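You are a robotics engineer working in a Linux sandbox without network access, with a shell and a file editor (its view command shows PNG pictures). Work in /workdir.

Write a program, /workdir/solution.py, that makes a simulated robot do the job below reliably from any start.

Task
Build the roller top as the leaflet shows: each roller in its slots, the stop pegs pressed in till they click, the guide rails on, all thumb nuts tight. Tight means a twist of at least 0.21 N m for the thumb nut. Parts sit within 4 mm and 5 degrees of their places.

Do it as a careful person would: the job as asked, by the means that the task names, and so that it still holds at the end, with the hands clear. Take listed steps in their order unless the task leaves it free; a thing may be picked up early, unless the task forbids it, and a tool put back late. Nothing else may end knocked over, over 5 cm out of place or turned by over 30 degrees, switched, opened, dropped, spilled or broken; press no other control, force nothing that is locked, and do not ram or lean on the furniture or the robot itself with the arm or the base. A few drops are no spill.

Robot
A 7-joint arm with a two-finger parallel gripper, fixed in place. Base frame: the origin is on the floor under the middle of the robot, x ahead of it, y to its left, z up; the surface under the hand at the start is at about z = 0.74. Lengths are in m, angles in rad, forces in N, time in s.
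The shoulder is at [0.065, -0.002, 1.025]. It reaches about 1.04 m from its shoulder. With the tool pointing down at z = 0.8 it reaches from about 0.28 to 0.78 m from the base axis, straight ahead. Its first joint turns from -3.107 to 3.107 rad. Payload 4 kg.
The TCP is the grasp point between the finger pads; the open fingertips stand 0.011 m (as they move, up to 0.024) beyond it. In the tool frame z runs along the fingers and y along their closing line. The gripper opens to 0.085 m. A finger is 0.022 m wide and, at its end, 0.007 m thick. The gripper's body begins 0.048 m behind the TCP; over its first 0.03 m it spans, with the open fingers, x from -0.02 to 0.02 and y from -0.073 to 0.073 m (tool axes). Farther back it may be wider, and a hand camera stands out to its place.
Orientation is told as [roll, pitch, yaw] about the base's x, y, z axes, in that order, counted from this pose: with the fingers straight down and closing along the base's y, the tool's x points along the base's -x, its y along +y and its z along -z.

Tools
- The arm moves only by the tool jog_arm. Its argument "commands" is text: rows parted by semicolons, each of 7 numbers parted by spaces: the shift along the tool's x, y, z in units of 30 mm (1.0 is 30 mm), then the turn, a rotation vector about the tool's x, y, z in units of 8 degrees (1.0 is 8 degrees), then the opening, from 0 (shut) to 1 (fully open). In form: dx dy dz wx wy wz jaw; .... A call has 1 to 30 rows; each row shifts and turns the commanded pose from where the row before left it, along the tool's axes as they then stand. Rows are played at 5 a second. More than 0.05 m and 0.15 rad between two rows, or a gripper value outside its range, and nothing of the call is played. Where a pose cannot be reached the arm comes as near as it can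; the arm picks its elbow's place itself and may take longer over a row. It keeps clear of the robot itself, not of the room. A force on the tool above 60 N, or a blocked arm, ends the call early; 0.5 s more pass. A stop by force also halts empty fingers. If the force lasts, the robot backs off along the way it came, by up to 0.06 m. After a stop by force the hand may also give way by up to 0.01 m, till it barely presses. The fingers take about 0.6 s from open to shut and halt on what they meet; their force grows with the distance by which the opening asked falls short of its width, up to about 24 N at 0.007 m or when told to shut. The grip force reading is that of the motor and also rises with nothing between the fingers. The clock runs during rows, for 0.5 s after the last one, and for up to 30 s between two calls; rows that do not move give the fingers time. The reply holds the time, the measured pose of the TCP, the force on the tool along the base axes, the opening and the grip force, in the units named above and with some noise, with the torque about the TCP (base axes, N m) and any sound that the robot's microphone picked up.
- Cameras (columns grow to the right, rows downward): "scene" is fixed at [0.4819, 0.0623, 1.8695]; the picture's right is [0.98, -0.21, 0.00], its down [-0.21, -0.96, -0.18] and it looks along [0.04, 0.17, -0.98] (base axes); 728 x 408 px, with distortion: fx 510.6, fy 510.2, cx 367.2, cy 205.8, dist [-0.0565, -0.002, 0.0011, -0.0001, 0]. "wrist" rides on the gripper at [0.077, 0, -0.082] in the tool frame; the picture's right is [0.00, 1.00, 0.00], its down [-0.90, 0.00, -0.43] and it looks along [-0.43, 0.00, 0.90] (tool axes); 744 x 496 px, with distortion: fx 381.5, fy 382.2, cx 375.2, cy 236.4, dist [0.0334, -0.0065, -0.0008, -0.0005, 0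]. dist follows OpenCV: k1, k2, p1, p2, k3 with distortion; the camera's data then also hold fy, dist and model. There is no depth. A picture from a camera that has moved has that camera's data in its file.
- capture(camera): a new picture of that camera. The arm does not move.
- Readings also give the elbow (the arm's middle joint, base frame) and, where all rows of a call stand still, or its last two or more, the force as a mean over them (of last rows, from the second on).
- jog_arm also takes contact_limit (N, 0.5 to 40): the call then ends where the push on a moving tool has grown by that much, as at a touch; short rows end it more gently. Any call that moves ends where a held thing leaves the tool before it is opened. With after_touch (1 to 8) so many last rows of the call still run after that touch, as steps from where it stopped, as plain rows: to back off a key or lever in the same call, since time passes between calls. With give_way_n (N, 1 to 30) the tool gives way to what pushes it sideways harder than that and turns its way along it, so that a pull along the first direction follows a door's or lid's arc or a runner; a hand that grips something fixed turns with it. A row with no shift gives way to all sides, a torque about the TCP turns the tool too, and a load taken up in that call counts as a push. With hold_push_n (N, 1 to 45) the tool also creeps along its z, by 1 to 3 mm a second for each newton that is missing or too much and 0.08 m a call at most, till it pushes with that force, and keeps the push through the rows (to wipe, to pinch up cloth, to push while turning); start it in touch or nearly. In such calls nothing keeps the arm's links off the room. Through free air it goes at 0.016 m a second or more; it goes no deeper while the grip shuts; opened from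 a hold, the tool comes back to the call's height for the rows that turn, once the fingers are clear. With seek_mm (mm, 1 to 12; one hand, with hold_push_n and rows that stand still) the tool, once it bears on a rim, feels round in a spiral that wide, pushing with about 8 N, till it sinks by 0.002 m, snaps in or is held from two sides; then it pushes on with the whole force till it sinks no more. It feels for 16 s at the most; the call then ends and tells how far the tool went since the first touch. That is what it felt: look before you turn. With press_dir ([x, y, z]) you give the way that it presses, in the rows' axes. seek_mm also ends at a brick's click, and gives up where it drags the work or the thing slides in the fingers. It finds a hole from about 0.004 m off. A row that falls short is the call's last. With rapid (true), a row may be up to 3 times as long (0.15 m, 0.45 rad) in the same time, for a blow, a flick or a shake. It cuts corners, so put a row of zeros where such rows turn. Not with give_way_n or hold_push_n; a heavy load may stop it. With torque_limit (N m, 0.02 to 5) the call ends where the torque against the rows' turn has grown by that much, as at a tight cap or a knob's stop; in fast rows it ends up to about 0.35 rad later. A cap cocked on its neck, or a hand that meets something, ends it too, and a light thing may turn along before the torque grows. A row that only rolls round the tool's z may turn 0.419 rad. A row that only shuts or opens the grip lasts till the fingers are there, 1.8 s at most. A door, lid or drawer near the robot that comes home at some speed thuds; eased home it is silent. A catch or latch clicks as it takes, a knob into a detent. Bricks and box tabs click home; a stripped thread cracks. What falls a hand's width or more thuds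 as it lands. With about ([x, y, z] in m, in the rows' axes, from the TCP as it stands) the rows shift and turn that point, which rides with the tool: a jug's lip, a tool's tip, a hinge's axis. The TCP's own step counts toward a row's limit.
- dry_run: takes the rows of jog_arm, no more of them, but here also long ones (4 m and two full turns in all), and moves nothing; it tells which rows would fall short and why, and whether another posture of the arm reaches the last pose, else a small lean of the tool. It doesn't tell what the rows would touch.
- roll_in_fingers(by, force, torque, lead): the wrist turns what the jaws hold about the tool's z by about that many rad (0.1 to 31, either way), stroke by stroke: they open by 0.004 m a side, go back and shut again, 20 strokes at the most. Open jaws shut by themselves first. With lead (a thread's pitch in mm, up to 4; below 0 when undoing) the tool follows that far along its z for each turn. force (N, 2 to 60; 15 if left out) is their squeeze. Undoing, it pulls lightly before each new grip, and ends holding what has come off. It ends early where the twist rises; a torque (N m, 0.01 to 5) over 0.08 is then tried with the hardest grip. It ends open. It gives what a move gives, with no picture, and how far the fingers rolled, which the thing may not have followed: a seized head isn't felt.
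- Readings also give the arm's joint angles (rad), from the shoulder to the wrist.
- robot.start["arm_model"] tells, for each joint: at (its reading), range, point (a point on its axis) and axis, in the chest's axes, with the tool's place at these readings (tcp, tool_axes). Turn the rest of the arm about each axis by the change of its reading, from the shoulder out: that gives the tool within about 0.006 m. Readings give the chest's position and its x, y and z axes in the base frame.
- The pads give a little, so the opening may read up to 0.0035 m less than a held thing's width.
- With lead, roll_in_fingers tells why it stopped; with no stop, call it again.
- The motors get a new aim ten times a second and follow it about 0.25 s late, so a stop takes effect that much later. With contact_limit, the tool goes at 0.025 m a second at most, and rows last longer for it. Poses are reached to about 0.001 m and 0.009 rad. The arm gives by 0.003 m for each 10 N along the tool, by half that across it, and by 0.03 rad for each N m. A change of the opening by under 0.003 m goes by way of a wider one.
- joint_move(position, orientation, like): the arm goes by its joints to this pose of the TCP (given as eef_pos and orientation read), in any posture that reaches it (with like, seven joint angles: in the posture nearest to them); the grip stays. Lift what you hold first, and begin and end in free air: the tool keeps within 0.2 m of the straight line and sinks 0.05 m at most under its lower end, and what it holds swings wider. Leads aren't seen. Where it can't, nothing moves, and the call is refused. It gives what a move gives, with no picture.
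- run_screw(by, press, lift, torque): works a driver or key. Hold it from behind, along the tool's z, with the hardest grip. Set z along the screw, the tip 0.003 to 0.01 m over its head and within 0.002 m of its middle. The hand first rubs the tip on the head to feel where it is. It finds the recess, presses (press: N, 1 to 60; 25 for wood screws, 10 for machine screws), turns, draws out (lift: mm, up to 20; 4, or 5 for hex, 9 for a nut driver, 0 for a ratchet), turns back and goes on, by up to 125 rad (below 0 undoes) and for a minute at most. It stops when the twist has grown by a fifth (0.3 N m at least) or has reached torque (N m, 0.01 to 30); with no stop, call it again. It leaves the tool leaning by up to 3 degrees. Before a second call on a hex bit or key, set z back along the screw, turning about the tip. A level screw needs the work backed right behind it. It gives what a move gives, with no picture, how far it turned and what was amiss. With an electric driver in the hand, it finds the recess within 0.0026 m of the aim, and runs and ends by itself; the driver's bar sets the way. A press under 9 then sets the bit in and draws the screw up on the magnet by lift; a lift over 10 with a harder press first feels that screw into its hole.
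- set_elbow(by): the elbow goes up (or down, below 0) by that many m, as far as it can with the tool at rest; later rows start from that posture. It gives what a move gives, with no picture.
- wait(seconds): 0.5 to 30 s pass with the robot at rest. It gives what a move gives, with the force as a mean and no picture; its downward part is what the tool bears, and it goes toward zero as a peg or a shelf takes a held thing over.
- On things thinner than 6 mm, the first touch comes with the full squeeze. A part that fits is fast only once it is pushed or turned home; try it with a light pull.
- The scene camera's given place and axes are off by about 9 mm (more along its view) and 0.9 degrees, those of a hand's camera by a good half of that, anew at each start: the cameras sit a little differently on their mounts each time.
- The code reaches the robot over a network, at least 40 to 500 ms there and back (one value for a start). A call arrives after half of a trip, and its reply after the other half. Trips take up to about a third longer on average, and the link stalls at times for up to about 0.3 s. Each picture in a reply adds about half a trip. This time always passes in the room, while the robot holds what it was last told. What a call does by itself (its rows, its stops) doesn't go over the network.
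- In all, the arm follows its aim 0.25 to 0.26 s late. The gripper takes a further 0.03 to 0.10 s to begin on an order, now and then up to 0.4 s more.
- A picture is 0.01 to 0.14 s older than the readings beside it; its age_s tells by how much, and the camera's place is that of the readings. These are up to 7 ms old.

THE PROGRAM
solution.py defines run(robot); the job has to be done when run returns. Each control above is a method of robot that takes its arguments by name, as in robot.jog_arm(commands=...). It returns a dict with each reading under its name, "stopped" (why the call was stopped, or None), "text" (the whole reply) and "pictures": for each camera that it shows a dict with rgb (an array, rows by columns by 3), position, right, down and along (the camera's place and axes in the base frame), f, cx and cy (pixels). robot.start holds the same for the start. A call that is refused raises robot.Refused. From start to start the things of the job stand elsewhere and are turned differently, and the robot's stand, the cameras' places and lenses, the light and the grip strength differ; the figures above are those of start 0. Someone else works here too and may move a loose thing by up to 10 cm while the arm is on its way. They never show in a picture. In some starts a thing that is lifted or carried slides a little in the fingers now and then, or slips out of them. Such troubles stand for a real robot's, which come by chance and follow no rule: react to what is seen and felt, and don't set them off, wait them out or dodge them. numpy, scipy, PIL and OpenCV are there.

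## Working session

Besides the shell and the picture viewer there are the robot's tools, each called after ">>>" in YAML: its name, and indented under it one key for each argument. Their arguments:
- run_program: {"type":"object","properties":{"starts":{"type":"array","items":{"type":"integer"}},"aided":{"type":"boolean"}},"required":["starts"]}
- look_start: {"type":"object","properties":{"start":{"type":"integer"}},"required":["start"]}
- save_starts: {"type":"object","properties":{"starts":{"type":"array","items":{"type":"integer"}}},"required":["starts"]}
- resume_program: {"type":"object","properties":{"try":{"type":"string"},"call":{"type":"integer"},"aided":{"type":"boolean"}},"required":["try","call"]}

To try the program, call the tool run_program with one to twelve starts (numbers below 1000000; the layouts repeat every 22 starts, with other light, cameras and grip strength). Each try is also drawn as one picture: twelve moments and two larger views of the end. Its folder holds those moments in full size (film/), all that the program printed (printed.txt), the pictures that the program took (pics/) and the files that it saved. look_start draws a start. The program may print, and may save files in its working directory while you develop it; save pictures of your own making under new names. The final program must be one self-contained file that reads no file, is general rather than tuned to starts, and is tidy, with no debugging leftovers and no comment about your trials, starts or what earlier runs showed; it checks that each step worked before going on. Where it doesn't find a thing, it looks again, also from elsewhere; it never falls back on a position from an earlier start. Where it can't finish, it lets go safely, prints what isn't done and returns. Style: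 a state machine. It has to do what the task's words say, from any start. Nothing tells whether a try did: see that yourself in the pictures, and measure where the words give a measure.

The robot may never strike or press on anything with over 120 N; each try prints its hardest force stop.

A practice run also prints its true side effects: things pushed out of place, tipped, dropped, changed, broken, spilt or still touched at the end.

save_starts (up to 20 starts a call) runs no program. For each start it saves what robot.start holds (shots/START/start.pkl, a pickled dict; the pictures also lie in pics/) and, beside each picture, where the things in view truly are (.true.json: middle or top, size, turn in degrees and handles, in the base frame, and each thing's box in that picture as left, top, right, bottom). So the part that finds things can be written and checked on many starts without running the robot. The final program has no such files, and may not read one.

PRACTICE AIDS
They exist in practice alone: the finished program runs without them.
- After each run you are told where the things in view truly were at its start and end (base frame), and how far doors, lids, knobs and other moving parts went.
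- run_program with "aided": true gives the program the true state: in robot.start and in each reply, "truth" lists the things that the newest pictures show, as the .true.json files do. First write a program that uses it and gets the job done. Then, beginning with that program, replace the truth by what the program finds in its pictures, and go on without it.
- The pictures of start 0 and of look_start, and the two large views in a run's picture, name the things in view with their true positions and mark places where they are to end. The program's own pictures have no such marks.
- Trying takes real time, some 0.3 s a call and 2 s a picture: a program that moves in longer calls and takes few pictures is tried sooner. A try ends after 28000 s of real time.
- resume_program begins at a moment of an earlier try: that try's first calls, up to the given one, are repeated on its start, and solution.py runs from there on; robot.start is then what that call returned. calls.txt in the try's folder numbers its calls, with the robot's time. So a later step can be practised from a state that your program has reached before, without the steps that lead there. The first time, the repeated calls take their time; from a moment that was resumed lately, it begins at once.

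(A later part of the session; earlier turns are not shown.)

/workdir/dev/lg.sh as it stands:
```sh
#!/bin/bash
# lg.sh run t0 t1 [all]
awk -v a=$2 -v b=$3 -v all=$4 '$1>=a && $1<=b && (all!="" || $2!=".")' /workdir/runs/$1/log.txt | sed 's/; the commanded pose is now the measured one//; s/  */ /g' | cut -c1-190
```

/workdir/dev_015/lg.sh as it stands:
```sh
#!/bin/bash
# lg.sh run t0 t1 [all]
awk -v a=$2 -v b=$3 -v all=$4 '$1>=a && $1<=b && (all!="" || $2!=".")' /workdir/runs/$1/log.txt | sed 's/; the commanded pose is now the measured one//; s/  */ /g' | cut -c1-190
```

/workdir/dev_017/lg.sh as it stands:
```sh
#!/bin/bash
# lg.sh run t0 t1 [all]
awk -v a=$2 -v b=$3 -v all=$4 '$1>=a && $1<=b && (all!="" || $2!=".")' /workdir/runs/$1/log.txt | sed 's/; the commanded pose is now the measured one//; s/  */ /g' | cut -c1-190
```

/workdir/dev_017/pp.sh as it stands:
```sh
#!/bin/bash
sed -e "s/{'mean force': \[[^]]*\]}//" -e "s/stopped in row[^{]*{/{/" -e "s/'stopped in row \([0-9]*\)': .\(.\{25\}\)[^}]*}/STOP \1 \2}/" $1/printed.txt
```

>>> run_program:
  starts: [162,163,164,165,166,167,168,169,170,171,172,173]
  aided: true

```text
start 162: the program ran to its end; ended at 500 s after 249 calls; force stops 0; side effects: none; picture: runs/019_start162/film.png
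truly, at the start (base frame, m): roller frame middle [0.543, 0.362, 0.77], turned -36.0 degrees; plain roller middle [0.233, 0.69, 0.76], turned -45.0 degrees; plain roller middle [0.318, 0.606, 0.76], turned -45.0 degrees; plain roller middle [0.771, 0.197, 0.76], turned -13.0 degrees; brake roller middle [0.361, 0.563, 0.76], turned -45.0 degrees; plain roller middle [0.888, 0.17, 0.76], turned -13.0 degrees; plain roller middle [0.276, 0.648, 0.76], turned -45.0 degrees; brake roller middle [0.83, 0.184, 0.76], turned -13.0 degrees; guide rail middle [0.411, 0.202, 0.748], turned -44.0 degrees; guide rail middle [0.449, 0.266, 0.748], turned -46.0 degrees; thumb nut middle [0.095, 0.53, 0.748], turned 159.0 degrees; thumb nut middle [0.024, 0.574, 0.748], turned -47.0 degrees; thumb nut middle [0.134, 0.615, 0.748], turned -126.0 degrees; thumb nut middle [0.143, 0.492, 0.748], turned 49.0 degrees; stop peg middle [0.723, -0.015, 0.765], turned -135.0 degrees; stop peg middle [0.764, 0.056, 0.765], turned -150.0 degrees
truly, at the end (base frame, m): roller frame middle [0.543, 0.362, 0.77], turned -36.0 degrees; plain roller middle [0.422, 0.45, 0.764], turned -36.0 degrees; plain roller middle [0.492, 0.398, 0.764], turned -36.0 degrees; plain roller middle [0.6, 0.32, 0.764], turned -36.0 degrees; brake roller middle [0.634, 0.294, 0.764], turned -36.0 degrees; plain roller middle [0.458, 0.425, 0.764], turned -37.0 degrees; plain roller middle [0.563, 0.346, 0.764], turned -36.0 degrees; brake roller middle [0.528, 0.372, 0.764], turned -36.0 degrees; guide rail middle [0.586, 0.421, 0.782], turned -36.0 degrees; guide rail middle [0.501, 0.303, 0.782], turned -37.0 degrees; thumb nut middle [0.3, 0.452, 0.748], turned 133.0 degrees; thumb nut middle [0.36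, 0.525, 0.755], turned -135.0 degrees; thumb nut middle [0.419, 0.533, 0.753], turned 179.0 degrees; thumb nut middle [0.347, 0.456, 0.748], turned 37.0 degrees; stop peg middle [0.654, 0.246, 0.777], turned -111.0 degrees; stop peg middle [0.687, 0.291, 0.777], turned -126.0 degrees
The roller top is built.

start 163: the program ran to its end; ended at 515 s after 257 calls; force stops 0; side effects: none; picture: runs/019_start163/film.png
truly, at the start (base frame, m): roller frame middle [0.549, 0.379, 0.77], turned -43.0 degrees; plain roller middle [0.263, 0.717, 0.76], turned -50.0 degrees; plain roller middle [0.34, 0.626, 0.76], turned -50.0 degrees; plain roller middle [0.743, 0.225, 0.76], turned -42.0 degrees; brake roller middle [0.379, 0.58, 0.76], turned -50.0 degrees; plain roller middle [0.832, 0.145, 0.76], turned -42.0 degrees; plain roller middle [0.302, 0.671, 0.76], turned -50.0 degrees; brake roller middle [0.787, 0.185, 0.76], turned -42.0 degrees; guide rail middle [0.448, 0.15, 0.748], turned 139.0 degrees; guide rail middle [0.41, 0.303, 0.748], turned -52.0 degrees; thumb nut middle [0.04, 0.597, 0.748], turned 117.0 degrees; thumb nut middle [0.257, 0.446, 0.748], turned -123.0 degrees; thumb nut middle [0.217, 0.374, 0.748], turned 114.0 degrees; thumb nut middle [0.165, 0.503, 0.748], turned 20.0 degrees; stop peg middle [0.553, 0.146, 0.765], turned -118.0 degrees; stop peg middle [0.691, 0.08, 0.765], turned -153.0 degrees
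truly, at the end (base frame, m): roller frame middle [0.549, 0.379, 0.77], turned -43.0 degrees; plain roller middle [0.471, 0.452, 0.764], turned -43.0 degrees; plain roller middle [0.568, 0.361, 0.764], turned -43.0 degrees; plain roller middle [0.602, 0.332, 0.764], turned -43.0 degrees; brake roller middle [0.633, 0.302, 0.764], turned -43.0 degrees; plain roller middle [0.438, 0.481, 0.764], turned -43.0 degrees; plain roller middle [0.503, 0.421, 0.764], turned -42.0 degrees; brake roller middle [0.535, 0.392, 0.764], turned -43.0 degrees; guide rail middle [0.499, 0.327, 0.782], turned 137.0 degrees; guide rail middle [0.597, 0.433, 0.782], turned -42.0 degrees; thumb nut middle [0.135, 0.607, 0.748], turned 114.0 degrees; thumb nut middle [0.341, 0.427, 0.748], turned -130.0 degrees; thumb nut middle [0.368, 0.396, 0.753], turned 26.0 degrees; thumb nut middle [0.553, 0.374, 0.775], turned -147.0 degrees; stop peg middle [0.646, 0.252, 0.777], turned -116.0 degrees; stop peg middle [0.684, 0.293, 0.777], turned -136.0 degrees
truly, parts that move: teal gift box inner wall turns from 90 (shut) to 0 (open) degrees: -0 at the start, -0 to -0 on the way, -0 at the end
The roller top is built.

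start 164: the program ran to its end; ended at 470 s after 235 calls; force stops 0; side effects: none; picture: runs/019_start164/film.png
truly, at the start (base frame, m): roller frame middle [0.522, 0.41, 0.77], turned -36.0 degrees; plain roller middle [0.238, 0.736, 0.76], turned -38.0 degrees; plain roller middle [0.333, 0.663, 0.76], turned -38.0 degrees; plain roller middle [0.734, 0.228, 0.76], turned -43.0 degrees; brake roller middle [0.38, 0.626, 0.76], turned -38.0 degrees; plain roller middle [0.823, 0.147, 0.76], turned -43.0 degrees; plain roller middle [0.286, 0.7, 0.76], turned -38.0 degrees; brake roller middle [0.778, 0.188, 0.76], turned -43.0 degrees; guide rail middle [0.372, 0.258, 0.748], turned -44.0 degrees; guide rail middle [0.406, 0.305, 0.748], turned -44.0 degrees; thumb nut middle [0.22, 0.544, 0.748], turned -12.0 degrees; thumb nut middle [0.097, 0.532, 0.748], turned -145.0 degrees; thumb nut middle [0.088, 0.597, 0.748], turned 5.0 degrees; thumb nut middle [0.212, 0.473, 0.748], turned 0.0 degrees; stop peg middle [0.509, 0.083, 0.765], turned 44.0 degrees; roller rest middle [0.311, 0.68, 0.745], turned -38.0 degrees
truly, at the end (base frame, m): roller frame middle [0.522, 0.41, 0.77], turned -36.0 degrees; plain roller middle [0.4, 0.498, 0.764], turned -35.0 degrees; plain roller middle [0.471, 0.446, 0.764], turned -35.0 degrees; plain roller middle [0.543, 0.395, 0.764], turned -36.0 degrees; brake roller middle [0.614, 0.342, 0.764], turned -36.0 degrees; plain roller middle [0.435, 0.472, 0.764], turned -36.0 degrees; plain roller middle [0.579, 0.368, 0.764], turned -36.0 degrees; brake roller middle [0.508, 0.421, 0.764], turned -36.0 degrees; guide rail middle [0.565, 0.469, 0.782], turned -36.0 degrees; guide rail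 middle [0.48, 0.351, 0.782], turned -36.0 degrees; thumb nut middle [0.436, 0.427, 0.777], turned -73.0 degrees; thumb nut middle [0.14, 0.526, 0.748], turned -155.0 degrees; thumb nut middle [0.314, 0.575, 0.748], turned 155.0 degrees; thumb nut middle [0.456, 0.459, 0.777], turned -6.0 degrees; stop peg middle [0.667, 0.341, 0.777], turned -5.0 degrees; stop peg middle [0.634, 0.295, 0.777], turned 53.0 degrees
The roller top is built.

start 165: the program ran to its end; ended at 639 s after 288 calls; force stops 0; side effects: none; picture: runs/019_start165/film.png
truly, at the start (base frame, m): roller frame middle [0.562, 0.231, 0.77], turned -53.0 degrees; plain roller middle [0.252, 0.54, 0.76], turned -45.0 degrees; plain roller middle [0.337, 0.456, 0.76], turned -45.0 degrees; plain roller middle [0.767, 0.049, 0.76], turned -29.0 degrees; brake roller middle [0.379, 0.413, 0.76], turned -45.0 degrees; plain roller middle [0.871, -0.01, 0.76], turned -29.0 degrees; plain roller middle [0.294, 0.498, 0.76], turned -45.0 degrees; brake roller middle [0.819, 0.02, 0.76], turned -29.0 degrees; guide rail middle [0.412, 0.077, 0.748], turned -44.0 degrees; guide rail middle [0.435, 0.132, 0.748], turned -41.0 degrees; thumb nut middle [0.25, 0.363, 0.748], turned 74.0 degrees; thumb nut middle [0.121, 0.451, 0.748], turned 173.0 degrees; thumb nut middle [0.231, 0.229, 0.748], turned 47.0 degrees; thumb nut middle [0.294, 0.282, 0.748], turned 159.0 degrees; stop peg middle [0.577, -0.034, 0.765], turned 132.0 degrees; stop peg middle [0.738, -0.136, 0.765], turned 135.0 degrees
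truly, at the end (base frame, m): roller frame middle [0.562, 0.231, 0.77], turned -53.0 degrees; plain roller middle [0.471, 0.35, 0.764], turned -53.0 degrees; plain roller middle [0.578, 0.211, 0.764], turned -53.0 degrees; plain roller middle [0.604, 0.174, 0.764], turned -53.0 degrees; brake roller middle [0.631, 0.14, 0.764], turned -53.0 degrees; plain roller middle [0.498, 0.316, 0.764], turned -53.0 degrees; plain roller middle [0.525, 0.28, 0.764], turned -53.0 degrees; brake roller middle [0.552, 0.247, 0.764], turned -53.0 degrees; guide rail middle [0.446, 0.141, 0.748], turned -39.0 degrees; guide rail middle [0.55, 0.215, 0.786], turned -48.0 degrees; thumb nut middle [0.392, 0.405, 0.754], turned -159.0 degrees; thumb nut middle [0.307, 0.479, 0.759], turned -122.0 degrees; thumb nut middle [0.292, 0.252, 0.748], turned 45.0 degrees; thumb nut middle [0.5, 0.147, 0.748], turned 131.0 degrees; stop peg middle [0.621, 0.077, 0.777], turned 121.0 degrees; stop peg middle [0.686, 0.066, 0.75], turned -175.0 degrees
PICK: the guide rail is not where it was
The roller top is built.

start 166: the program ran to its end; ended at 474 s after 247 calls; force stops 0; side effects: none; picture: runs/019_start166/film.png
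truly, at the start (base frame, m): roller frame middle [0.503, 0.388, 0.77], turned -38.0 degrees; plain roller middle [0.213, 0.714, 0.76], turned -28.0 degrees; plain roller middle [0.318, 0.657, 0.76], turned -28.0 degrees; plain roller middle [0.668, 0.21, 0.76], turned -33.0 degrees; brake roller middle [0.371, 0.628, 0.76], turned -28.0 degrees; plain roller middle [0.768, 0.144, 0.76], turned -33.0 degrees; plain roller middle [0.266, 0.686, 0.76], turned -28.0 degrees; brake roller middle [0.718, 0.177, 0.76], turned -33.0 degrees; guide rail middle [0.331, 0.281, 0.748], turned 130.0 degrees; guide rail middle [0.365, 0.32, 0.748], turned -45.0 degrees; thumb nut middle [0.145, 0.572, 0.748], turned 61.0 degrees; thumb nut middle [0.238, 0.493, 0.748], turned 15.0 degrees; thumb nut middle [0.112, 0.531, 0.748], turned 5.0 degrees; thumb nut middle [0.156, 0.446, 0.748], turned 100.0 degrees; stop peg middle [0.527, 0.073, 0.765], turned 2.0 degrees; stop peg middle [0.493, 0.159, 0.765], turned -91.0 degrees
truly, at the end (base frame, m): roller frame middle [0.503, 0.388, 0.77], turned -38.0 degrees; plain roller middle [0.384, 0.48, 0.764], turned -38.0 degrees; plain roller middle [0.453, 0.426, 0.764], turned -38.0 degrees; plain roller middle [0.524, 0.372, 0.764], turned -37.0 degrees; brake roller middle [0.488, 0.399, 0.764], turned -38.0 degrees; plain roller middle [0.558, 0.345, 0.764], turned -38.0 degrees; plain roller middle [0.418, 0.453, 0.764], turned -38.0 degrees; brake roller middle [0.594, 0.318, 0.764], turned -38.0 degrees; guide rail middle [0.339, 0.285, 0.748], turned 130.0 degrees; guide rail middle [0.437, 0.373, 0.786], turned -40.0 degrees; thumb nut middle [0.492, 0.444, 0.775], turned 66.0 degrees; thumb nut middle [0.365,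 0.423, 0.802], turned 0.0 degrees; thumb nut middle [-0.029, 0.594, 0.753], turned -19.0 degrees; thumb nut middle [0.319, 0.378, 0.748], turned 84.0 degrees; stop peg middle [0.541, 0.089, 0.765], turned 13.0 degrees; stop peg middle [0.552, 0.23, 0.765], turned -79.0 degrees
truly, parts that move: teal gift box inner wall turns from 90 (shut) to 0 (open) degrees: -0 at the start, -0 to -0 on the way, -0 at the end
The roller top is built.

start 167: the program ran to its end; ended at 377 s after 193 calls; force stops 0; side effects: none; picture: runs/019_start167/film.png
truly, at the start (base frame, m): roller frame middle [0.572, 0.401, 0.77], turned -43.0 degrees; plain roller middle [0.272, 0.673, 0.76], turned -47.0 degrees; plain roller middle [0.353, 0.584, 0.76], turned -47.0 degrees; plain roller middle [0.746, 0.226, 0.76], turned -54.0 degrees; brake roller middle [0.394, 0.54, 0.76], turned -47.0 degrees; plain roller middle [0.817, 0.13, 0.76], turned -54.0 degrees; plain roller middle [0.313, 0.629, 0.76], turned -47.0 degrees; brake roller middle [0.782, 0.178, 0.76], turned -54.0 degrees; guide rail middle [0.464, 0.261, 0.748], turned 135.0 degrees; guide rail middle [0.494, 0.312, 0.748], turned -43.0 degrees; thumb nut middle [0.319, 0.804, 0.748], turned -116.0 degrees; thumb nut middle [0.275, 0.756, 0.748], turned 69.0 degrees; thumb nut middle [0.124, 0.561, 0.748], turned -46.0 degrees; thumb nut middle [0.224, 0.449, 0.748], turned 151.0 degrees; stop peg middle [0.534, 0.123, 0.765], turned -21.0 degrees; stop peg middle [0.604, 0.055, 0.765], turned 136.0 degrees
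truly, at the end (base frame, m): roller frame middle [0.572, 0.401, 0.77], turned -43.0 degrees; plain roller middle [0.462, 0.504, 0.764], turned -43.0 degrees; plain roller middle [0.59, 0.382, 0.764], turned -43.0 degrees; plain roller middle [0.623, 0.352, 0.764], turned -43.0 degrees; brake roller middle [0.655, 0.322, 0.764], turned -43.0 degrees; plain roller middle [0.496, 0.475, 0.764], turned -43.0 degrees; plain roller middle [0.526, 0.443, 0.764], turned -43.0 degrees; brake roller middle [0.557, 0.413, 0.764], turned -43.0 degrees; guide rail middle [0.516, 0.321, 0.748], turned 136.0 degrees; guide rail middle [0.494, 0.312, 0.748], turned -43.0 degrees; thumb nut middle [0.319, 0.804, 0.748], turned -116.0 degrees; thumb nut middle [0.275, 0.756, 0.748], turned 69.0 degrees; thumb nut middle [0.124, 0.561, 0.748], turned -46.0 degrees; thumb nut middle [0.224, 0.449, 0.748], turned 151.0 degrees; stop peg middle [0.541, 0.133, 0.75], turned -45.0 degrees; stop peg middle [0.72, 0.246, 0.75], turned -47.0 degrees
PICK: the fingers met something on their way to the guide rail
PICK: the fingers met something on their way to the guide rail
Not done: the thumb nut for the front left stud, the thumb nut for the rear left stud, the guide rail for the right wall, the thumb nut for the front right stud, the thumb nut for the rear right stud

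start 168: the program ran to its end; ended at 476 s after 254 calls; force stops 0; side effects: none; picture: runs/019_start168/film.png
truly, at the start (base frame, m): roller frame middle [0.482, 0.302, 0.77], turned -42.0 degrees; plain roller middle [0.216, 0.617, 0.76], turned -56.0 degrees; plain roller middle [0.283, 0.518, 0.76], turned -56.0 degrees; plain roller middle [0.626, 0.069, 0.76], turned -39.0 degrees; brake roller middle [0.316, 0.468, 0.76], turned -56.0 degrees; plain roller middle [0.72, -0.006, 0.76], turned -39.0 degrees; plain roller middle [0.249, 0.567, 0.76], turned -56.0 degrees; brake roller middle [0.673, 0.031, 0.76], turned -39.0 degrees; guide rail middle [0.355, 0.085, 0.748], turned -52.0 degrees; guide rail middle [0.323, 0.271, 0.748], turned -43.0 degrees; thumb nut middle [0.052, 0.461, 0.748], turned -119.0 degrees; thumb nut middle [0.199, 0.724, 0.748], turned 68.0 degrees; thumb nut middle [0.19, 0.319, 0.748], turned -10.0 degrees; thumb nut middle [0.062, 0.548, 0.748], turned 115.0 degrees; stop peg middle [0.843, 0.117, 0.765], turned -16.0 degrees; stop peg middle [0.625, -0.101, 0.765], turned -155.0 degrees
truly, at the end (base frame, m): roller frame middle [0.482, 0.302, 0.77], turned -42.0 degrees; plain roller middle [0.371, 0.403, 0.764], turned -42.0 degrees; plain roller middle [0.435, 0.343, 0.764], turned -42.0 degrees; plain roller middle [0.5, 0.284, 0.764], turned -42.0 degrees; brake roller middle [0.567, 0.226, 0.764], turned -42.0 degrees; plain roller middle [0.403, 0.374, 0.764], turned -42.0 degrees; plain roller middle [0.536, 0.256, 0.764], turned -42.0 degrees; brake roller middle [0.468, 0.314, 0.764], turned -42.0 degrees; guide rail middle [0.434, 0.248, 0.782], turned -42.0 degrees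; guide rail middle [0.531, 0.357, 0.782], turned -42.0 degrees; thumb nut middle [0.104, 0.459, 0.748], turned -118.0 degrees; thumb nut middle [0.323, 0.644, 0.748], turned 55.0 degrees; thumb nut middle [0.045, 0.358, 0.753], turned 2.0 degrees; thumb nut middle [0.29, 0.519, 0.754], turned 96.0 degrees; stop peg middle [0.618, 0.217, 0.777], turned 2.0 degrees; stop peg middle [0.581, 0.175, 0.777], turned -121.0 degrees
The roller top is built.

start 169: the program ran to its end; ended at 557 s after 251 calls; force stops 0; side effects: none; picture: runs/019_start169/film.png
truly, at the start (base frame, m): roller frame middle [0.562, 0.385, 0.77], turned -34.0 degrees; plain roller middle [0.285, 0.687, 0.76], turned -45.0 degrees; plain roller middle [0.37, 0.603, 0.76], turned -45.0 degrees; plain roller middle [0.773, 0.2, 0.76], turned -61.0 degrees; brake roller middle [0.413, 0.561, 0.76], turned -45.0 degrees; plain roller middle [0.832, 0.095, 0.76], turned -61.0 degrees; plain roller middle [0.327, 0.645, 0.76], turned -45.0 degrees; brake roller middle [0.802, 0.147, 0.76], turned -61.0 degrees; guide rail middle [0.413, 0.227, 0.748], turned -42.0 degrees; guide rail middle [0.485, 0.248, 0.748], turned -42.0 degrees; thumb nut middle [0.27, 0.517, 0.748], turned 168.0 degrees; thumb nut middle [0.121, 0.643, 0.748], turned -25.0 degrees; thumb nut middle [0.332, 0.396, 0.748], turned 120.0 degrees; thumb nut middle [0.339, 0.221, 0.748], turned -121.0 degrees; stop peg middle [0.543, 0.074, 0.765], turned -15.0 degrees; stop peg middle [0.419, 0.157, 0.765], turned -136.0 degrees
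truly, at the end (base frame, m): roller frame middle [0.562, 0.385, 0.77], turned -34.0 degrees; plain roller middle [0.438, 0.47, 0.764], turned -34.0 degrees; plain roller middle [0.511, 0.419, 0.764], turned -34.0 degrees; plain roller middle [0.62, 0.344, 0.764], turned -34.0 degrees; brake roller middle [0.656, 0.319, 0.764], turned -34.0 degrees; plain roller middle [0.474, 0.445, 0.764], turned -34.0 degrees; brake roller middle [0.548, 0.394, 0.764], turned -34.0 degrees; guide rail middle [0.492, 0.301, 0.748], turned -37.0 degrees; guide rail middle [0.571, 0.39, 0.786], turned -37.0 degrees; thumb nut middle [0.347, 0.431, 0.748], turned -20.0 degrees; thumb nut middle [0.592, 0.254, 0.754], turned -26.0 degrees; thumb nut middle [0.332, 0.396, 0.748], turned 120.0 degrees; thumb nut middle [0.339, 0.221, 0.748], turned -121.0 degrees; stop peg middle [0.604, 0.097, 0.75], turned 103.0 degrees; stop peg middle [0.615, 0.138, 0.75], turned 94.0 degrees; roller rest middle [0.349, 0.624, 0.745], turned -45.0 degrees
truly, parts that move: teal gift box inner wall turns from 90 (shut) to 0 (open) degrees: -0 at the start, -0 to -0 on the way, -0 at the end
PICK: the thumb nut is not where it was
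PICK: the fingers met something on their way to the thumb nut
Not done: the thumb nut for the front left stud

start 170: the program ran to its end; ended at 412 s after 206 calls; force stops 0; side effects: none; picture: runs/019_start170/film.png
truly, at the start (base frame, m): roller frame middle [0.611, 0.272, 0.77], turned -52.0 degrees; plain roller middle [0.306, 0.584, 0.76], turned -60.0 degrees; plain roller middle [0.366, 0.481, 0.76], turned -60.0 degrees; plain roller middle [0.754, 0.084, 0.76], turned -49.0 degrees; brake roller middle [0.396, 0.429, 0.76], turned -60.0 degrees; plain roller middle [0.832, -0.007, 0.76], turned -49.0 degrees; plain roller middle [0.336, 0.532, 0.76], turned -60.0 degrees; brake roller middle [0.793, 0.039, 0.76], turned -49.0 degrees; guide rail middle [0.437, 0.102, 0.748], turned -48.0 degrees; guide rail middle [0.51, 0.172, 0.748], turned -41.0 degrees; thumb nut middle [0.146, 0.452, 0.748], turned 146.0 degrees; thumb nut middle [0.218, 0.461, 0.748], turned -91.0 degrees; thumb nut middle [0.358, 0.31, 0.748], turned 41.0 degrees; thumb nut middle [0.255, 0.4, 0.748], turned 19.0 degrees; stop peg middle [0.936, -0.024, 0.765], turned 131.0 degrees; stop peg middle [0.784, -0.117, 0.765], turned 168.0 degrees
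truly, at the end (base frame, m): roller frame middle [0.611, 0.272, 0.77], turned -52.0 degrees; plain roller middle [0.517, 0.39, 0.764], turned -51.0 degrees; plain roller middle [0.627, 0.252, 0.764], turned -52.0 degrees; plain roller middle [0.654, 0.218, 0.764], turned -52.0 degrees; brake roller middle [0.682, 0.183, 0.764], turned -52.0 degrees; plain roller middle [0.546, 0.356, 0.764], turned -52.0 degrees; plain roller middle [0.572, 0.321, 0.764], turned -51.0 degrees; brake roller middle [0.6, 0.287, 0.764], turned -52.0 degrees; guide rail middle [0.545, 0.18, 0.748], turned -48.0 degrees; guide rail middle [0.547, 0.21, 0.758], turned -52.0 degrees; thumb nut middle [0.146, 0.452, 0.748], turned 146.0 degrees; thumb nut middle [0.214, 0.527, 0.748], turned -92.0 degrees; thumb nut middle [0.358, 0.31, 0.748], turned 41.0 degrees; thumb nut middle [0.255, 0.4, 0.748], turned 19.0 degrees; stop peg middle [0.71, 0.158, 0.776], turned 39.0 degrees; stop peg middle [0.742, -0.003, 0.754], turned 142.0 degrees
PICK: the fingers met something on their way to the guide rail
PICK: the thumb nut is not where it was
Not done: the thumb nut for the front left stud, the thumb nut for the rear left stud, the thumb nut for the front right stud, the thumb nut for the rear right stud

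start 171: the program ran to its end; ended at 561 s after 226 calls; force stops 0; side effects: none; picture: runs/019_start171/film.png
truly, at the start (base frame, m): roller frame middle [0.584, 0.302, 0.77], turned -43.0 degrees; plain roller middle [0.358, 0.653, 0.76], turned -71.0 degrees; plain roller middle [0.397, 0.54, 0.76], turned -71.0 degrees; plain roller middle [0.766, 0.152, 0.76], turned -26.0 degrees; brake roller middle [0.416, 0.483, 0.76], turned -71.0 degrees; plain roller middle [0.874, 0.099, 0.76], turned -26.0 degrees; plain roller middle [0.377, 0.597, 0.76], turned -71.0 degrees; brake roller middle [0.82, 0.125, 0.76], turned -26.0 degrees; guide rail middle [0.491, 0.071, 0.748], turned 133.0 degrees; guide rail middle [0.524, 0.193, 0.748], turned -48.0 degrees; thumb nut middle [0.227, 0.384, 0.748], turned 80.0 degrees; thumb nut middle [0.273, 0.352, 0.748], turned -117.0 degrees; thumb nut middle [0.167, 0.622, 0.748], turned 53.0 degrees; thumb nut middle [0.3, 0.427, 0.748], turned 141.0 degrees; stop peg middle [0.379, 0.237, 0.765], turned 37.0 degrees; stop peg middle [0.741, -0.052, 0.765], turned -175.0 degrees
truly, at the end (base frame, m): roller frame middle [0.57, 0.123, 0.77], turned -2.0 degrees; plain roller middle [0.42, 0.126, 0.764], turned -2.0 degrees; plain roller middle [0.508, 0.125, 0.764], turned -2.0 degrees; plain roller middle [0.639, 0.122, 0.764], turned -2.0 degrees; brake roller middle [0.683, 0.121, 0.764], turned -2.0 degrees; plain roller middle [0.464, 0.125, 0.764], turned -2.0 degrees; plain roller middle [0.595, 0.123, 0.764], turned -2.0 degrees; brake roller middle [0.551, 0.125, 0.764], turned -2.0 degrees; guide rail middle [0.507, 0.087, 0.787], turned 120.0 degrees; guide rail middle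 [0.572, 0.196, 0.782], turned -2.0 degrees; thumb nut middle [0.227, 0.384, 0.748], turned 80.0 degrees; thumb nut middle [0.273, 0.352, 0.748], turned -117.0 degrees; thumb nut middle [0.167, 0.622, 0.748], turned 53.0 degrees; thumb nut middle [0.3, 0.427, 0.748], turned 141.0 degrees; stop peg middle [0.727, 0.09, 0.777], turned 50.0 degrees; stop peg middle [0.729, 0.146, 0.777], turned -117.0 degrees
PLACE: the guide rail did not go into the left wall
PLACE: the guide rail did not go into the left wall
PLACE: the guide rail did not go into the left wall
PLACE: the guide rail did not go into the left wall
ALIGN: the guide rail is not seen in the hand
PUT_BACK: the arm did not get there
Not done: the guide rail for the left wall, the thumb nut for the front left stud, the thumb nut for the rear left stud, the guide rail for the right wall, the thumb nut for the front right stud, the thumb nut for the rear right stud

start 172: the program ran to its end; ended at 507 s after 248 calls; force stops 0; side effects: none; picture: runs/019_start172/film.png
truly, at the start (base frame, m): roller frame middle [0.591, 0.268, 0.77], turned -45.0 degrees; plain roller middle [0.349, 0.6, 0.76], turned -56.0 degrees; plain roller middle [0.417, 0.5, 0.76], turned -56.0 degrees; plain roller middle [0.764, 0.118, 0.76], turned -49.0 degrees; brake roller middle [0.451, 0.451, 0.76], turned -56.0 degrees; plain roller middle [0.842, 0.027, 0.76], turned -49.0 degrees; plain roller middle [0.383, 0.55, 0.76], turned -56.0 degrees; brake roller middle [0.803, 0.073, 0.76], turned -49.0 degrees; guide rail middle [0.39, 0.165, 0.748], turned 131.0 degrees; guide rail middle [0.445, 0.244, 0.748], turned -45.0 degrees; thumb nut middle [0.244, 0.382, 0.748], turned 49.0 degrees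; thumb nut middle [0.231, 0.466, 0.748], turned -178.0 degrees; thumb nut middle [0.2, 0.35, 0.748], turned 120.0 degrees; thumb nut middle [0.181, 0.424, 0.748], turned 1.0 degrees; stop peg middle [0.736, -0.023, 0.765], turned -21.0 degrees; stop peg middle [0.684, -0.161, 0.765], turned -123.0 degrees
truly, at the end (base frame, m): roller frame middle [0.591, 0.268, 0.77], turned -45.0 degrees; plain roller middle [0.485, 0.374, 0.764], turned -45.0 degrees; plain roller middle [0.547, 0.311, 0.764], turned -45.0 degrees; plain roller middle [0.516, 0.342, 0.764], turned -45.0 degrees; brake roller middle [0.673, 0.187, 0.764], turned -45.0 degrees; plain roller middle [0.643, 0.219, 0.764], turned -45.0 degrees; plain roller middle [0.609, 0.249, 0.764], turned -45.0 degrees; brake roller middle [0.58, 0.281, 0.764], turned -45.0 degrees; guide rail middle [0.643, 0.32, 0.782], turned 135.0 degrees; guide rail middle [0.541, 0.217, 0.782], turned -45.0 degrees; thumb nut middle [0.271, 0.398, 0.753], turned 7.0 degrees; thumb nut middle [0.277, 0.479, 0.753], turned 110.0 degrees; thumb nut middle [0.462, 0.402, 0.752], turned 32.0 degrees; thumb nut middle [0.391, 0.416, 0.753], turned -45.0 degrees; stop peg middle [0.684, 0.137, 0.777], turned -93.0 degrees; roller rest middle [0.4, 0.525, 0.745], turned -56.0 degrees
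The roller top is built.

start 173: the program ran to its end; ended at 306 s after 145 calls; force stops 0; side effects: none; picture: runs/019_start173/film.png
truly, at the start (base frame, m): roller frame middle [0.502, 0.4, 0.77], turned 132.0 degrees; plain roller middle [0.176, 0.644, 0.76], turned -45.0 degrees; plain roller middle [0.261, 0.56, 0.76], turned -45.0 degrees; plain roller middle [0.684, 0.206, 0.76], turned -69.0 degrees; brake roller middle [0.303, 0.517, 0.76], turned -45.0 degrees; plain roller middle [0.218, 0.602, 0.76], turned -45.0 degrees; brake roller middle [0.705, 0.15, 0.76], turned -69.0 degrees; guide rail middle [0.331, 0.331, 0.748], turned -47.0 degrees; guide rail middle [0.252, 0.235, 0.748], turned 134.0 degrees; thumb nut middle [0.094, 0.564, 0.748], turned -4.0 degrees; thumb nut middle [0.101, 0.467, 0.748], turned 57.0 degrees; thumb nut middle [0.279, 0.304, 0.748], turned -150.0 degrees; thumb nut middle [0.424, 0.154, 0.748], turned 6.0 degrees; stop peg middle [0.496, 0.115, 0.765], turned 123.0 degrees; stop peg middle [0.46, 0.094, 0.765], turned 38.0 degrees; roller rest middle [0.24, 0.58, 0.745], turned -45.0 degrees
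truly, at the end (base frame, m): roller frame middle [0.502, 0.4, 0.77], turned 132.0 degrees; plain roller middle [0.455, 0.452, 0.764], turned -48.0 degrees; plain roller middle [0.572, 0.32, 0.764], turned -48.0 degrees; plain roller middle [0.543, 0.354, 0.764], turned -48.0 degrees; brake roller middle [0.425, 0.485, 0.764], turned -48.0 degrees; plain roller middle [0.602, 0.287, 0.764], turned -48.0 degrees; plain roller middle [0.485, 0.419, 0.764], turned -48.0 degrees; brake roller middle [0.514, 0.386, 0.764], turned -48.0 degrees; guide rail middle [0.331, 0.331, 0.748], turned -47.0 degrees; guide rail middle [0.252, 0.235, 0.748], turned 134.0 degrees; thumb nut middle [0.094, 0.564, 0.748], turned -4.0 degrees; thumb nut middle [0.101, 0.467, 0.748], turned 57.0 degrees; thumb nut middle [0.279, 0.304, 0.748], turned -150.0 degrees; thumb nut middle [0.424, 0.154, 0.748], turned 6.0 degrees; stop peg middle [0.493, 0.144, 0.75], turned -174.0 degrees; stop peg middle [0.46, 0.094, 0.765], turned 38.0 degrees
PICK: the stop peg could not be lifted
PICK: the stop peg is not where it was
Not done: the stop peg for the left hole, the guide rail for the left wall, the thumb nut for the front left stud, the thumb nut for the rear left stud, the stop peg for the right hole, the guide rail for the right wall, the thumb nut for the front right stud, the thumb nut for the rear right stud
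```

```bash
cd /workdir && t=$(grep -m1 "job guide rail" runs/019_start171/log.txt | awk '{print $1}'); dev/lg.sh 019_start171 $t 600 all | sed "s/'press_dir': \[[^]]*\]//; s/stopped in row/st/" | cut -c1-175 | head -120
```

```text
 285.1 . [0.6785 0.175 0.8336] e [-2.00 0.7 -0.3 -0 0 0] F [-0.4 0.4 -0.1] T [0.04 -0.03 0.01] o 0.0347 0.1 
 285.1 == INSPECT None
 285.1 == CHOOSE None
 285.1 job guide rail the left wall 0.9767 [0.2951 0.5245 0.7688 -1.13 -0 -0] 0.034 [0.4769 0.6913 0.8027 -1.23 -0 -0]
 285.1 == PICK (guide rail the left wall)
 289.2 . [0.5616 0.1519 0.8487] e [-0.2 -0.7 -0.1 -3.50 0.9 2.50] F [-0.3 -0.2 -0.2] T [-0.02 0 0] o 0.0347 0.1 
 289.2 picture 37
 289.2 part 0.9935 153 [0.1796 -0.6277 -0.8364 0 0 -2.25] (true-est [-0.2 -0.3 0.8] -48.00 0)
 291.3 . [0.5615 0.152 0.8003] e [-0.4 0.2 0.4 -2.00 2.20 4.80] F [0.1 -0 -0.4] T [0.01 0.01 -0.04] o 0.0347 0.1 
 291.3 picture 38
 291.3 part 0.9135 95 [-0.1233 0.2408 -0.1844 0 0 0.0688] (true-est [-0.1 -0.5 0.9] -48.00 0)
 293.7 . {'contact_limit': 6} [0.5618 0.1521 0.7672] e [0 0 -0.6 -1.50 1.70 3.60] F [0.5 -0.4 0.7] T [0.01 -0.02 -0.02] o 0.0347 0 
 294.7 . [0.5618 0.1521 0.7673] e [0 0 -0.5 -2.20 2.40 -5.40] F [0.3 -0.2 -0.2] T [0.34 0.43 0.16] o 0.0162 35.90 
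 296.8 . {'contact_limit': 8} [0.5621 0.1513 0.8028] e [0.3 -0.8 0 -3.70 1.10 -5.40] F [0.4 -0.2 -0.7] T [-0.01 -0.02 0.01] o 0.0162 35.80 
 296.8 == ALIGN (guide rail the left wall)
 300.0 . [0.6504 0.29 0.846] e [1.00 -0.8 -0.1 3.30 6.50 -0.3] F [0.3 0.1 -0.7] T [-0.01 -0.01 -0.02] o 0.0162 36.00 
 300.0 picture 39
 300.0 held True 0.8983 53 [0.0111 0.4006 -0.1275 0.3307 3.59 -2.30] (true-est [-0.1 0 0.6] -43.00 0)
 300.0 held False 0.8983 53 [0.0138 0.4088 -0.2317 0.6476 3.54 -2.43] (true-est [-0.1 0.1 0.5] -43.00 0)
 300.0 frame (0.6948 0.6948 0.6948) 255 [-0.1184 0.1234 -0 0 0 -0.3862]
 300.0 == PLACE (guide rail the left wall)
 303.1 . [0.6747 0.3176 0.8329] e [0.5 0.1 0.1 1.10 3.60 2.40] F [0.6 0.5 -0.9] T [-0.01 -0.02 0] o 0.0162 35.40 
 305.5 . {'contact_limit': 3.5} [0.6749 0.3171 0.8146] e [0.5 -0.5 20.80 2.20 4.20 1.80] F [0.4 0.9 -0.2] T [-0.02 -0.01 0] o 0.0162 36.00 st 9: the force on the tool changed 
 305.5 gap True 12.79
 323.6 . {'hold_push_n': 5, , 'seek_mm': 3} [0.6749 0.3153 0.8009] e [0 -1.80 -13.70 9.00 -9.40 38.90] F [-0.3 -0.2 3.30] T [0.02 -0.1 -0.62] o 0.0168 36.30 
 323.6 sought -0.9169 None (-0.0002 -0.0024 -0.0004)
 326.8 . {'hold_push_n': 6, } [0.6749 0.3152 0.8008] e [0 -0.1 -0.1 0.1 -1.40 -12.00] F [3.30 10.20 3.40] T [0.26 0.07 -0.95] o 0.0165 35.60 
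 326.8 swung -1.02
 330.0 . {'hold_push_n': 6, } [0.6751 0.3151 0.8007] e [0.2 -0.1 -0.1 -0.9 3.50 -1.00] F [1.30 8.50 3.80] T [0.12 -0.06 -0.93] o 0.0165 35.70 
 330.0 swung -1.12
 330.0 TROUBLE the guide rail did not go into the left wall
 330.0 == RECOVER (guide rail the left wall)
 331.1 . {'contact_limit': 8} [0.675 0.3151 0.8008] e [-0.1 0 -39.90 3.70 -3.30 -12.00] F [1.60 1.30 -0.6] T [-0.01 -0.08 -0.26] o 0.0165 35.40 st 3: the force on the tool cha
 332.1 . [0.6748 0.3151 0.8017] e [-0.2 0 0.9 -0.7 -0.7 9.00] F [0.2 0.3 1.00] T [-0.04 0.05 0] o 0.0267 0.3 
 333.3 . [0.6741 0.3135 0.8354] e [-0.8 -1.00 -0.4 -0.7 -0.7 9.00] F [1.30 -0.1 -0.2] T [-0.01 0.01 -0.02] o 0.0259 0.1 
 333.3 == SURVEY None
 339.1 . [0.6126 -0.0971 1.12] e [1.20 1.00 1.50 0.5 3.00 4.50] F [-0.2 -0.2 -0.2] T [0.01 -0.01 -0.04] o 0.0851 0 
 339.1 picture 40
 343.2 . [0.5382 0.2737 1.11] e [0.8 -2.10 0.5 -2.10 -5.80 1.90] F [-0 0 -0] T [-0.02 -0.02 0] o 0.0851 0.1 
 343.2 picture 41
 345.4 . [0.5869 0.3045 1.10] e [-0.1 -0 -0.9 -0.5 0.9 1.60] F [0.5 0.3 -0.3] T [-0.03 0 -0.01] o 0.0851 0 
 345.4 picture 42
 349.8 . [0.2512 0.5282 1.11] e [0.8 1.50 -0.3 1.90 -0.7 2.60] F [-0.3 -0.3 0] T [0 0.01 -0.01] o 0.0851 0 
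 349.8 picture 43
 349.8 frame (0.8426 0.842 0.8426) 2863 [-0.0557 0.7247 -0 -0 -0 1.56]
 349.8 cand guide rail 0.9388 0.917 232 [0.4913 0.0719 0.7469]
 349.8 cand thumb nut 0.995 0.8028 57 [0.2997 0.4282 0.7485]
 349.8 cand thumb nut 0.9874 0.7887 56 [0.2271 0.3848 0.7484]
 349.8 cand thumb nut 0.963 0.8143 57 [0.2726 0.3537 0.7485]
 349.8 cand thumb nut 0.9618 0.875 63 [0.1661 0.6218 0.7486]
 349.8 found (0 0 0 1 4) (0 0 0 2 4) 1
 369.3 . [0.521 -0.2312 1.10] e [-2.20 -1.70 -0.1 2.30 0.2 -4.60] F [-0.2 -0.6 -0.4] T [0.04 0 0.03] o 0.0001 29.30 
 371.1 . [0.4889 -0.2799 1.10] e [-2.10 0 0.3 -2.20 3.80 0.1] F [0.2 -0.4 0.3] T [-0.01 0 0.04] o 0.0001 29.20 
 371.1 picture 44
 371.1 cand guide rail 0.8824 0.9205 405 [0.4916 0.0719 0.7475]
 371.1 found (0 0 0 1 4) (0 0 0 2 4) 1
 379.3 . [0.54 0.1084 1.10] e [0.4 -0.8 -0.2 2.20 -0.5 -2.30] F [-0.1 0.2 -0.2] T [-0.02 0 0.02] o 0.0001 29.30 
 379.3 picture 45
 379.3 cand guide rail 0.9116 0.9331 586 [0.4915 0.0721 0.7474]
 379.3 found (0 0 0 1 4) (0 0 0 2 4) 1
 387.2 . [0.3949 0.3597 1.10] e [0.7 -1.30 -1.00 0.7 -0.7 -5.40] F [-0 0.4 -0] T [0 -0.02 0] o 0.0001 28.80 
 387.2 picture 46
 387.2 cand guide rail 0.9089 0.9399 766 [0.4914 0.0721 0.7475]
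 387.2 found (0 0 0 1 4) (0 0 0 2 4) 1
 396.1 . [0.0321 0.5126 1.10] e [-0.6 -0.6 2.00 0.1 -2.00 2.40] F [-0.5 0.1 0.2] T [0 0 0.01] o 0.0001 29.40 
 396.1 picture 47
 396.1 cand guide rail 0.9004 0.9252 866 [0.4913 0.0721 0.7474]
 396.1 cand guide rail 0.4194 0.3586 360 [0.3749 0.1983 0.7476]
 396.1 found (0 0 0 1 4) (0 0 0 2 4) 1
 403.9 . [0.0895 0.6104 1.10] e [0.9 0.5 -1.10 -0.8 3.20 -0.9] F [-0 0.3 -0.4] T [0.01 0.01 0.02] o 0.0001 28.90 
 403.9 picture 48
 403.9 cand guide rail 0.9004 0.9252 866 [0.4913 0.0721 0.7474]
 403.9 cand guide rail 0.4194 0.3586 360 [0.3749 0.1983 0.7476]
 403.9 found (0 0 0 1 4) (0 0 0 2 4) 1
 412.5 . [0.4521 0.468 1.10] e [0.2 -0.3 -0.7 4.90 1.10 -2.30] F [0.4 -0.5 0.2] T [0 0.03 0] o 0.0001 28.90 
 412.5 picture 49
 412.5 cand guide rail 0.9004 0.9252 866 [0.4913 0.0721 0.7474]
 412.5 cand guide rail 0.4194 0.3586 360 [0.3749 0.1983 0.7476]
 412.5 found (0 0 0 1 4) (0 0 0 2 4) 1
 421.9 . [0.6616 0.1044 1.10] e [0.2 -1.30 0.2 2.20 1.40 4.50] F [0.1 -0.4 0.1] T [-0.02 0.02 -0.02] o 0.0001 29.20 
 421.9 picture 50
 421.9 cand guide rail 0.9004 0.9252 866 [0.4913 0.0721 0.7474]
 421.9 cand guide rail 0.4194 0.3586 360 [0.3749 0.1983 0.7476]
 421.9 found (0 0 0 1 4) (0 0 0 2 4) 1
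 431.4 . [0.6021 -0.2806 1.10] e [-0.6 -0.8 0.1 -0 3.40 0.2] F [-0.4 -0.2 -0.1] T [0.01 0.02 0.04] o 0.0001 28.80 
 431.4 picture 51
 431.4 cand guide rail 0.8927 0.902 874 [0.4913 0.0721 0.7474]
 431.4 cand guide rail 0.4194 0.3586 360 [0.3749 0.1983 0.7476]
 431.4 found (0 0 0 1 4) (0 0 0 2 4) 1
 431.4 == CHOOSE None
 431.4 job guide rail the left wall 1.08 [0.0658 0.4703 0.7681 -0.8911 -0 -0] 0.034 [0.4782 0.6915 0.8027 -1.23 0 0]
 431.4 == PICK (guide rail the left wall)
 442.1 . [0.5294 0.0306 0.8475] e [0.1 -0.3 -0.6 -2.80 0.1 1.70] F [0 0 0.1] T [0 0.02 0.03] o 0.0343 0 
 442.1 picture 52
 442.1 part 0.9935 153 [-0.2047 -0.5486 0.2075 -0 -0 -0.1911] (true-est [-0.1 -0.5 0.4] 133.00 0)
 444.1 . [0.5286 0.0293 0.8002] e [-0.5 -1.10 -0.1 -3.50 0.8 1.90] F [0.2 0.2 -0.4] T [0.01 0 -0.03] o 0.0343 0.1 
 444.1 picture 53
 444.1 part 0.9135 95 [-0.2375 -0.3151 -0.4781 0 0 0.0361] (true-est [0.2 -0.2 0.9] 133.00 0)
 446.6 . {'contact_limit': 6} [0.5297 0.0295 0.7684] e [0.9 -0.5 0.6 -3.40 -1.50 1.50] F [0.8 0.4 0.4] T [0.03 0.06 -0.01] o 0.0343 0 
 447.6 . [0.5295 0.0295 0.7683] e [0.7 -0.5 0.5 -2.60 0.6 1.50] F [0.1 0 0.1] T [-0.01 -0.07 0.03] o 0.0158 35.70 
 449.7 . {'contact_limit': 8} [0.5288 0.0297 0.8039] e [-0 -0.3 1.10 -4.20 -2.10 1.50] F [0.7 0.4 -1.00] T [-0.03 0 0.03] o 0.0158 35.60 
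 449.7 == ALIGN (guide rail the left wall)
 453.7 . [0.6496 0.2904 0.8482] e [-0.4 -0.6 0.9 0.7 0.7 -1.50] F [-0.1 0.4 -0.9] T [-0.02 -0.04 -0.02] o 0.0158 35.50 
 453.7 picture 54
 453.7 held True 0.9483 55 [0.3324 0.1602 -0.2076 0.109 6.54 1.92] (true-est [-0 0.1 0.8] 137.00 0)
 453.7 held False 0.9298 53 [0.3298 0.1547 -0.4712 0.4213 5.86 1.93] (true-est [-0 0 0.6] 137.00 0)
 453.7 frame (0.6237 0.6184 0.6237) 237 [0.0687 -0.678 -0 -0 -0 -2.02]
 453.7 == PLACE (guide rail the left wall)
 456.9 . [0.6761 0.3163 0.8334] e [1.30 -0.7 -0.3 -1.70 0.9 -1.40] F [-0.6 0 -1.00] T [-0.02 -0.06 0.01] o 0.0158 35.80 
 457.9 . [0.676 0.3162 0.8335] e [1.20 -0.8 -0.2 -2.50 1.60 -1.40] F [0.9 0.5 -1.20] T [-0.04 -0.02 -0.01] o 0.0158 35.60 
 458.9 . [0.6751 0.3174 0.8334] e [0.3 0.4 -0.3 -2.50 1.60 -1.40] F [0.5 -0.1 -0.8] T [-0.06 -0.01 0] o 0.0158 35.10 
 460.9 . {'contact_limit': 3.5} [0.6752 0.3168 0.8183] e [0.3 -0.3 23.70 -3.20 -0.3 -1.00] F [0.1 1.00 -0.3] T [-0.11 -0.1 0.03] o 0.0158 35.90 st 7: the force on the tool cha
 460.9 gap True 15.59
 478.1 . {'hold_push_n': 5, , 'seek_mm': 3} [0.6744 0.3179 0.8181] e [-0.8 1.10 -0.2 5.70 -1.20 -2.00] F [0.2 0.3 4.00] T [-0.02 0 0.14] o 0.0158 35.30 
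 478.1 sought 15.39 None (-0.0015 0.0009 -0.0002)
 481.4 . {'hold_push_n': 6, } [0.6746 0.3181 0.8181] e [0.2 0.2 0 0 -1.40 -3.00] F [-0.4 -1.50 4.00] T [-0.17 -0.09 0.06] o 0.0158 35.80 
 481.4 swung 15.39
 481.4 TROUBLE the guide rail did not go into the left wall
 481.4 == RECOVER (guide rail the left wall)
 483.2 . {'contact_limit': 8} [0.6734 0.3193 0.8437] e [-1.20 1.20 -3.00 2.00 5.00 0] F [0.4 -0.3 -0.4] T [-0.04 -0.03 -0.02] o 0.0158 35.70 
```

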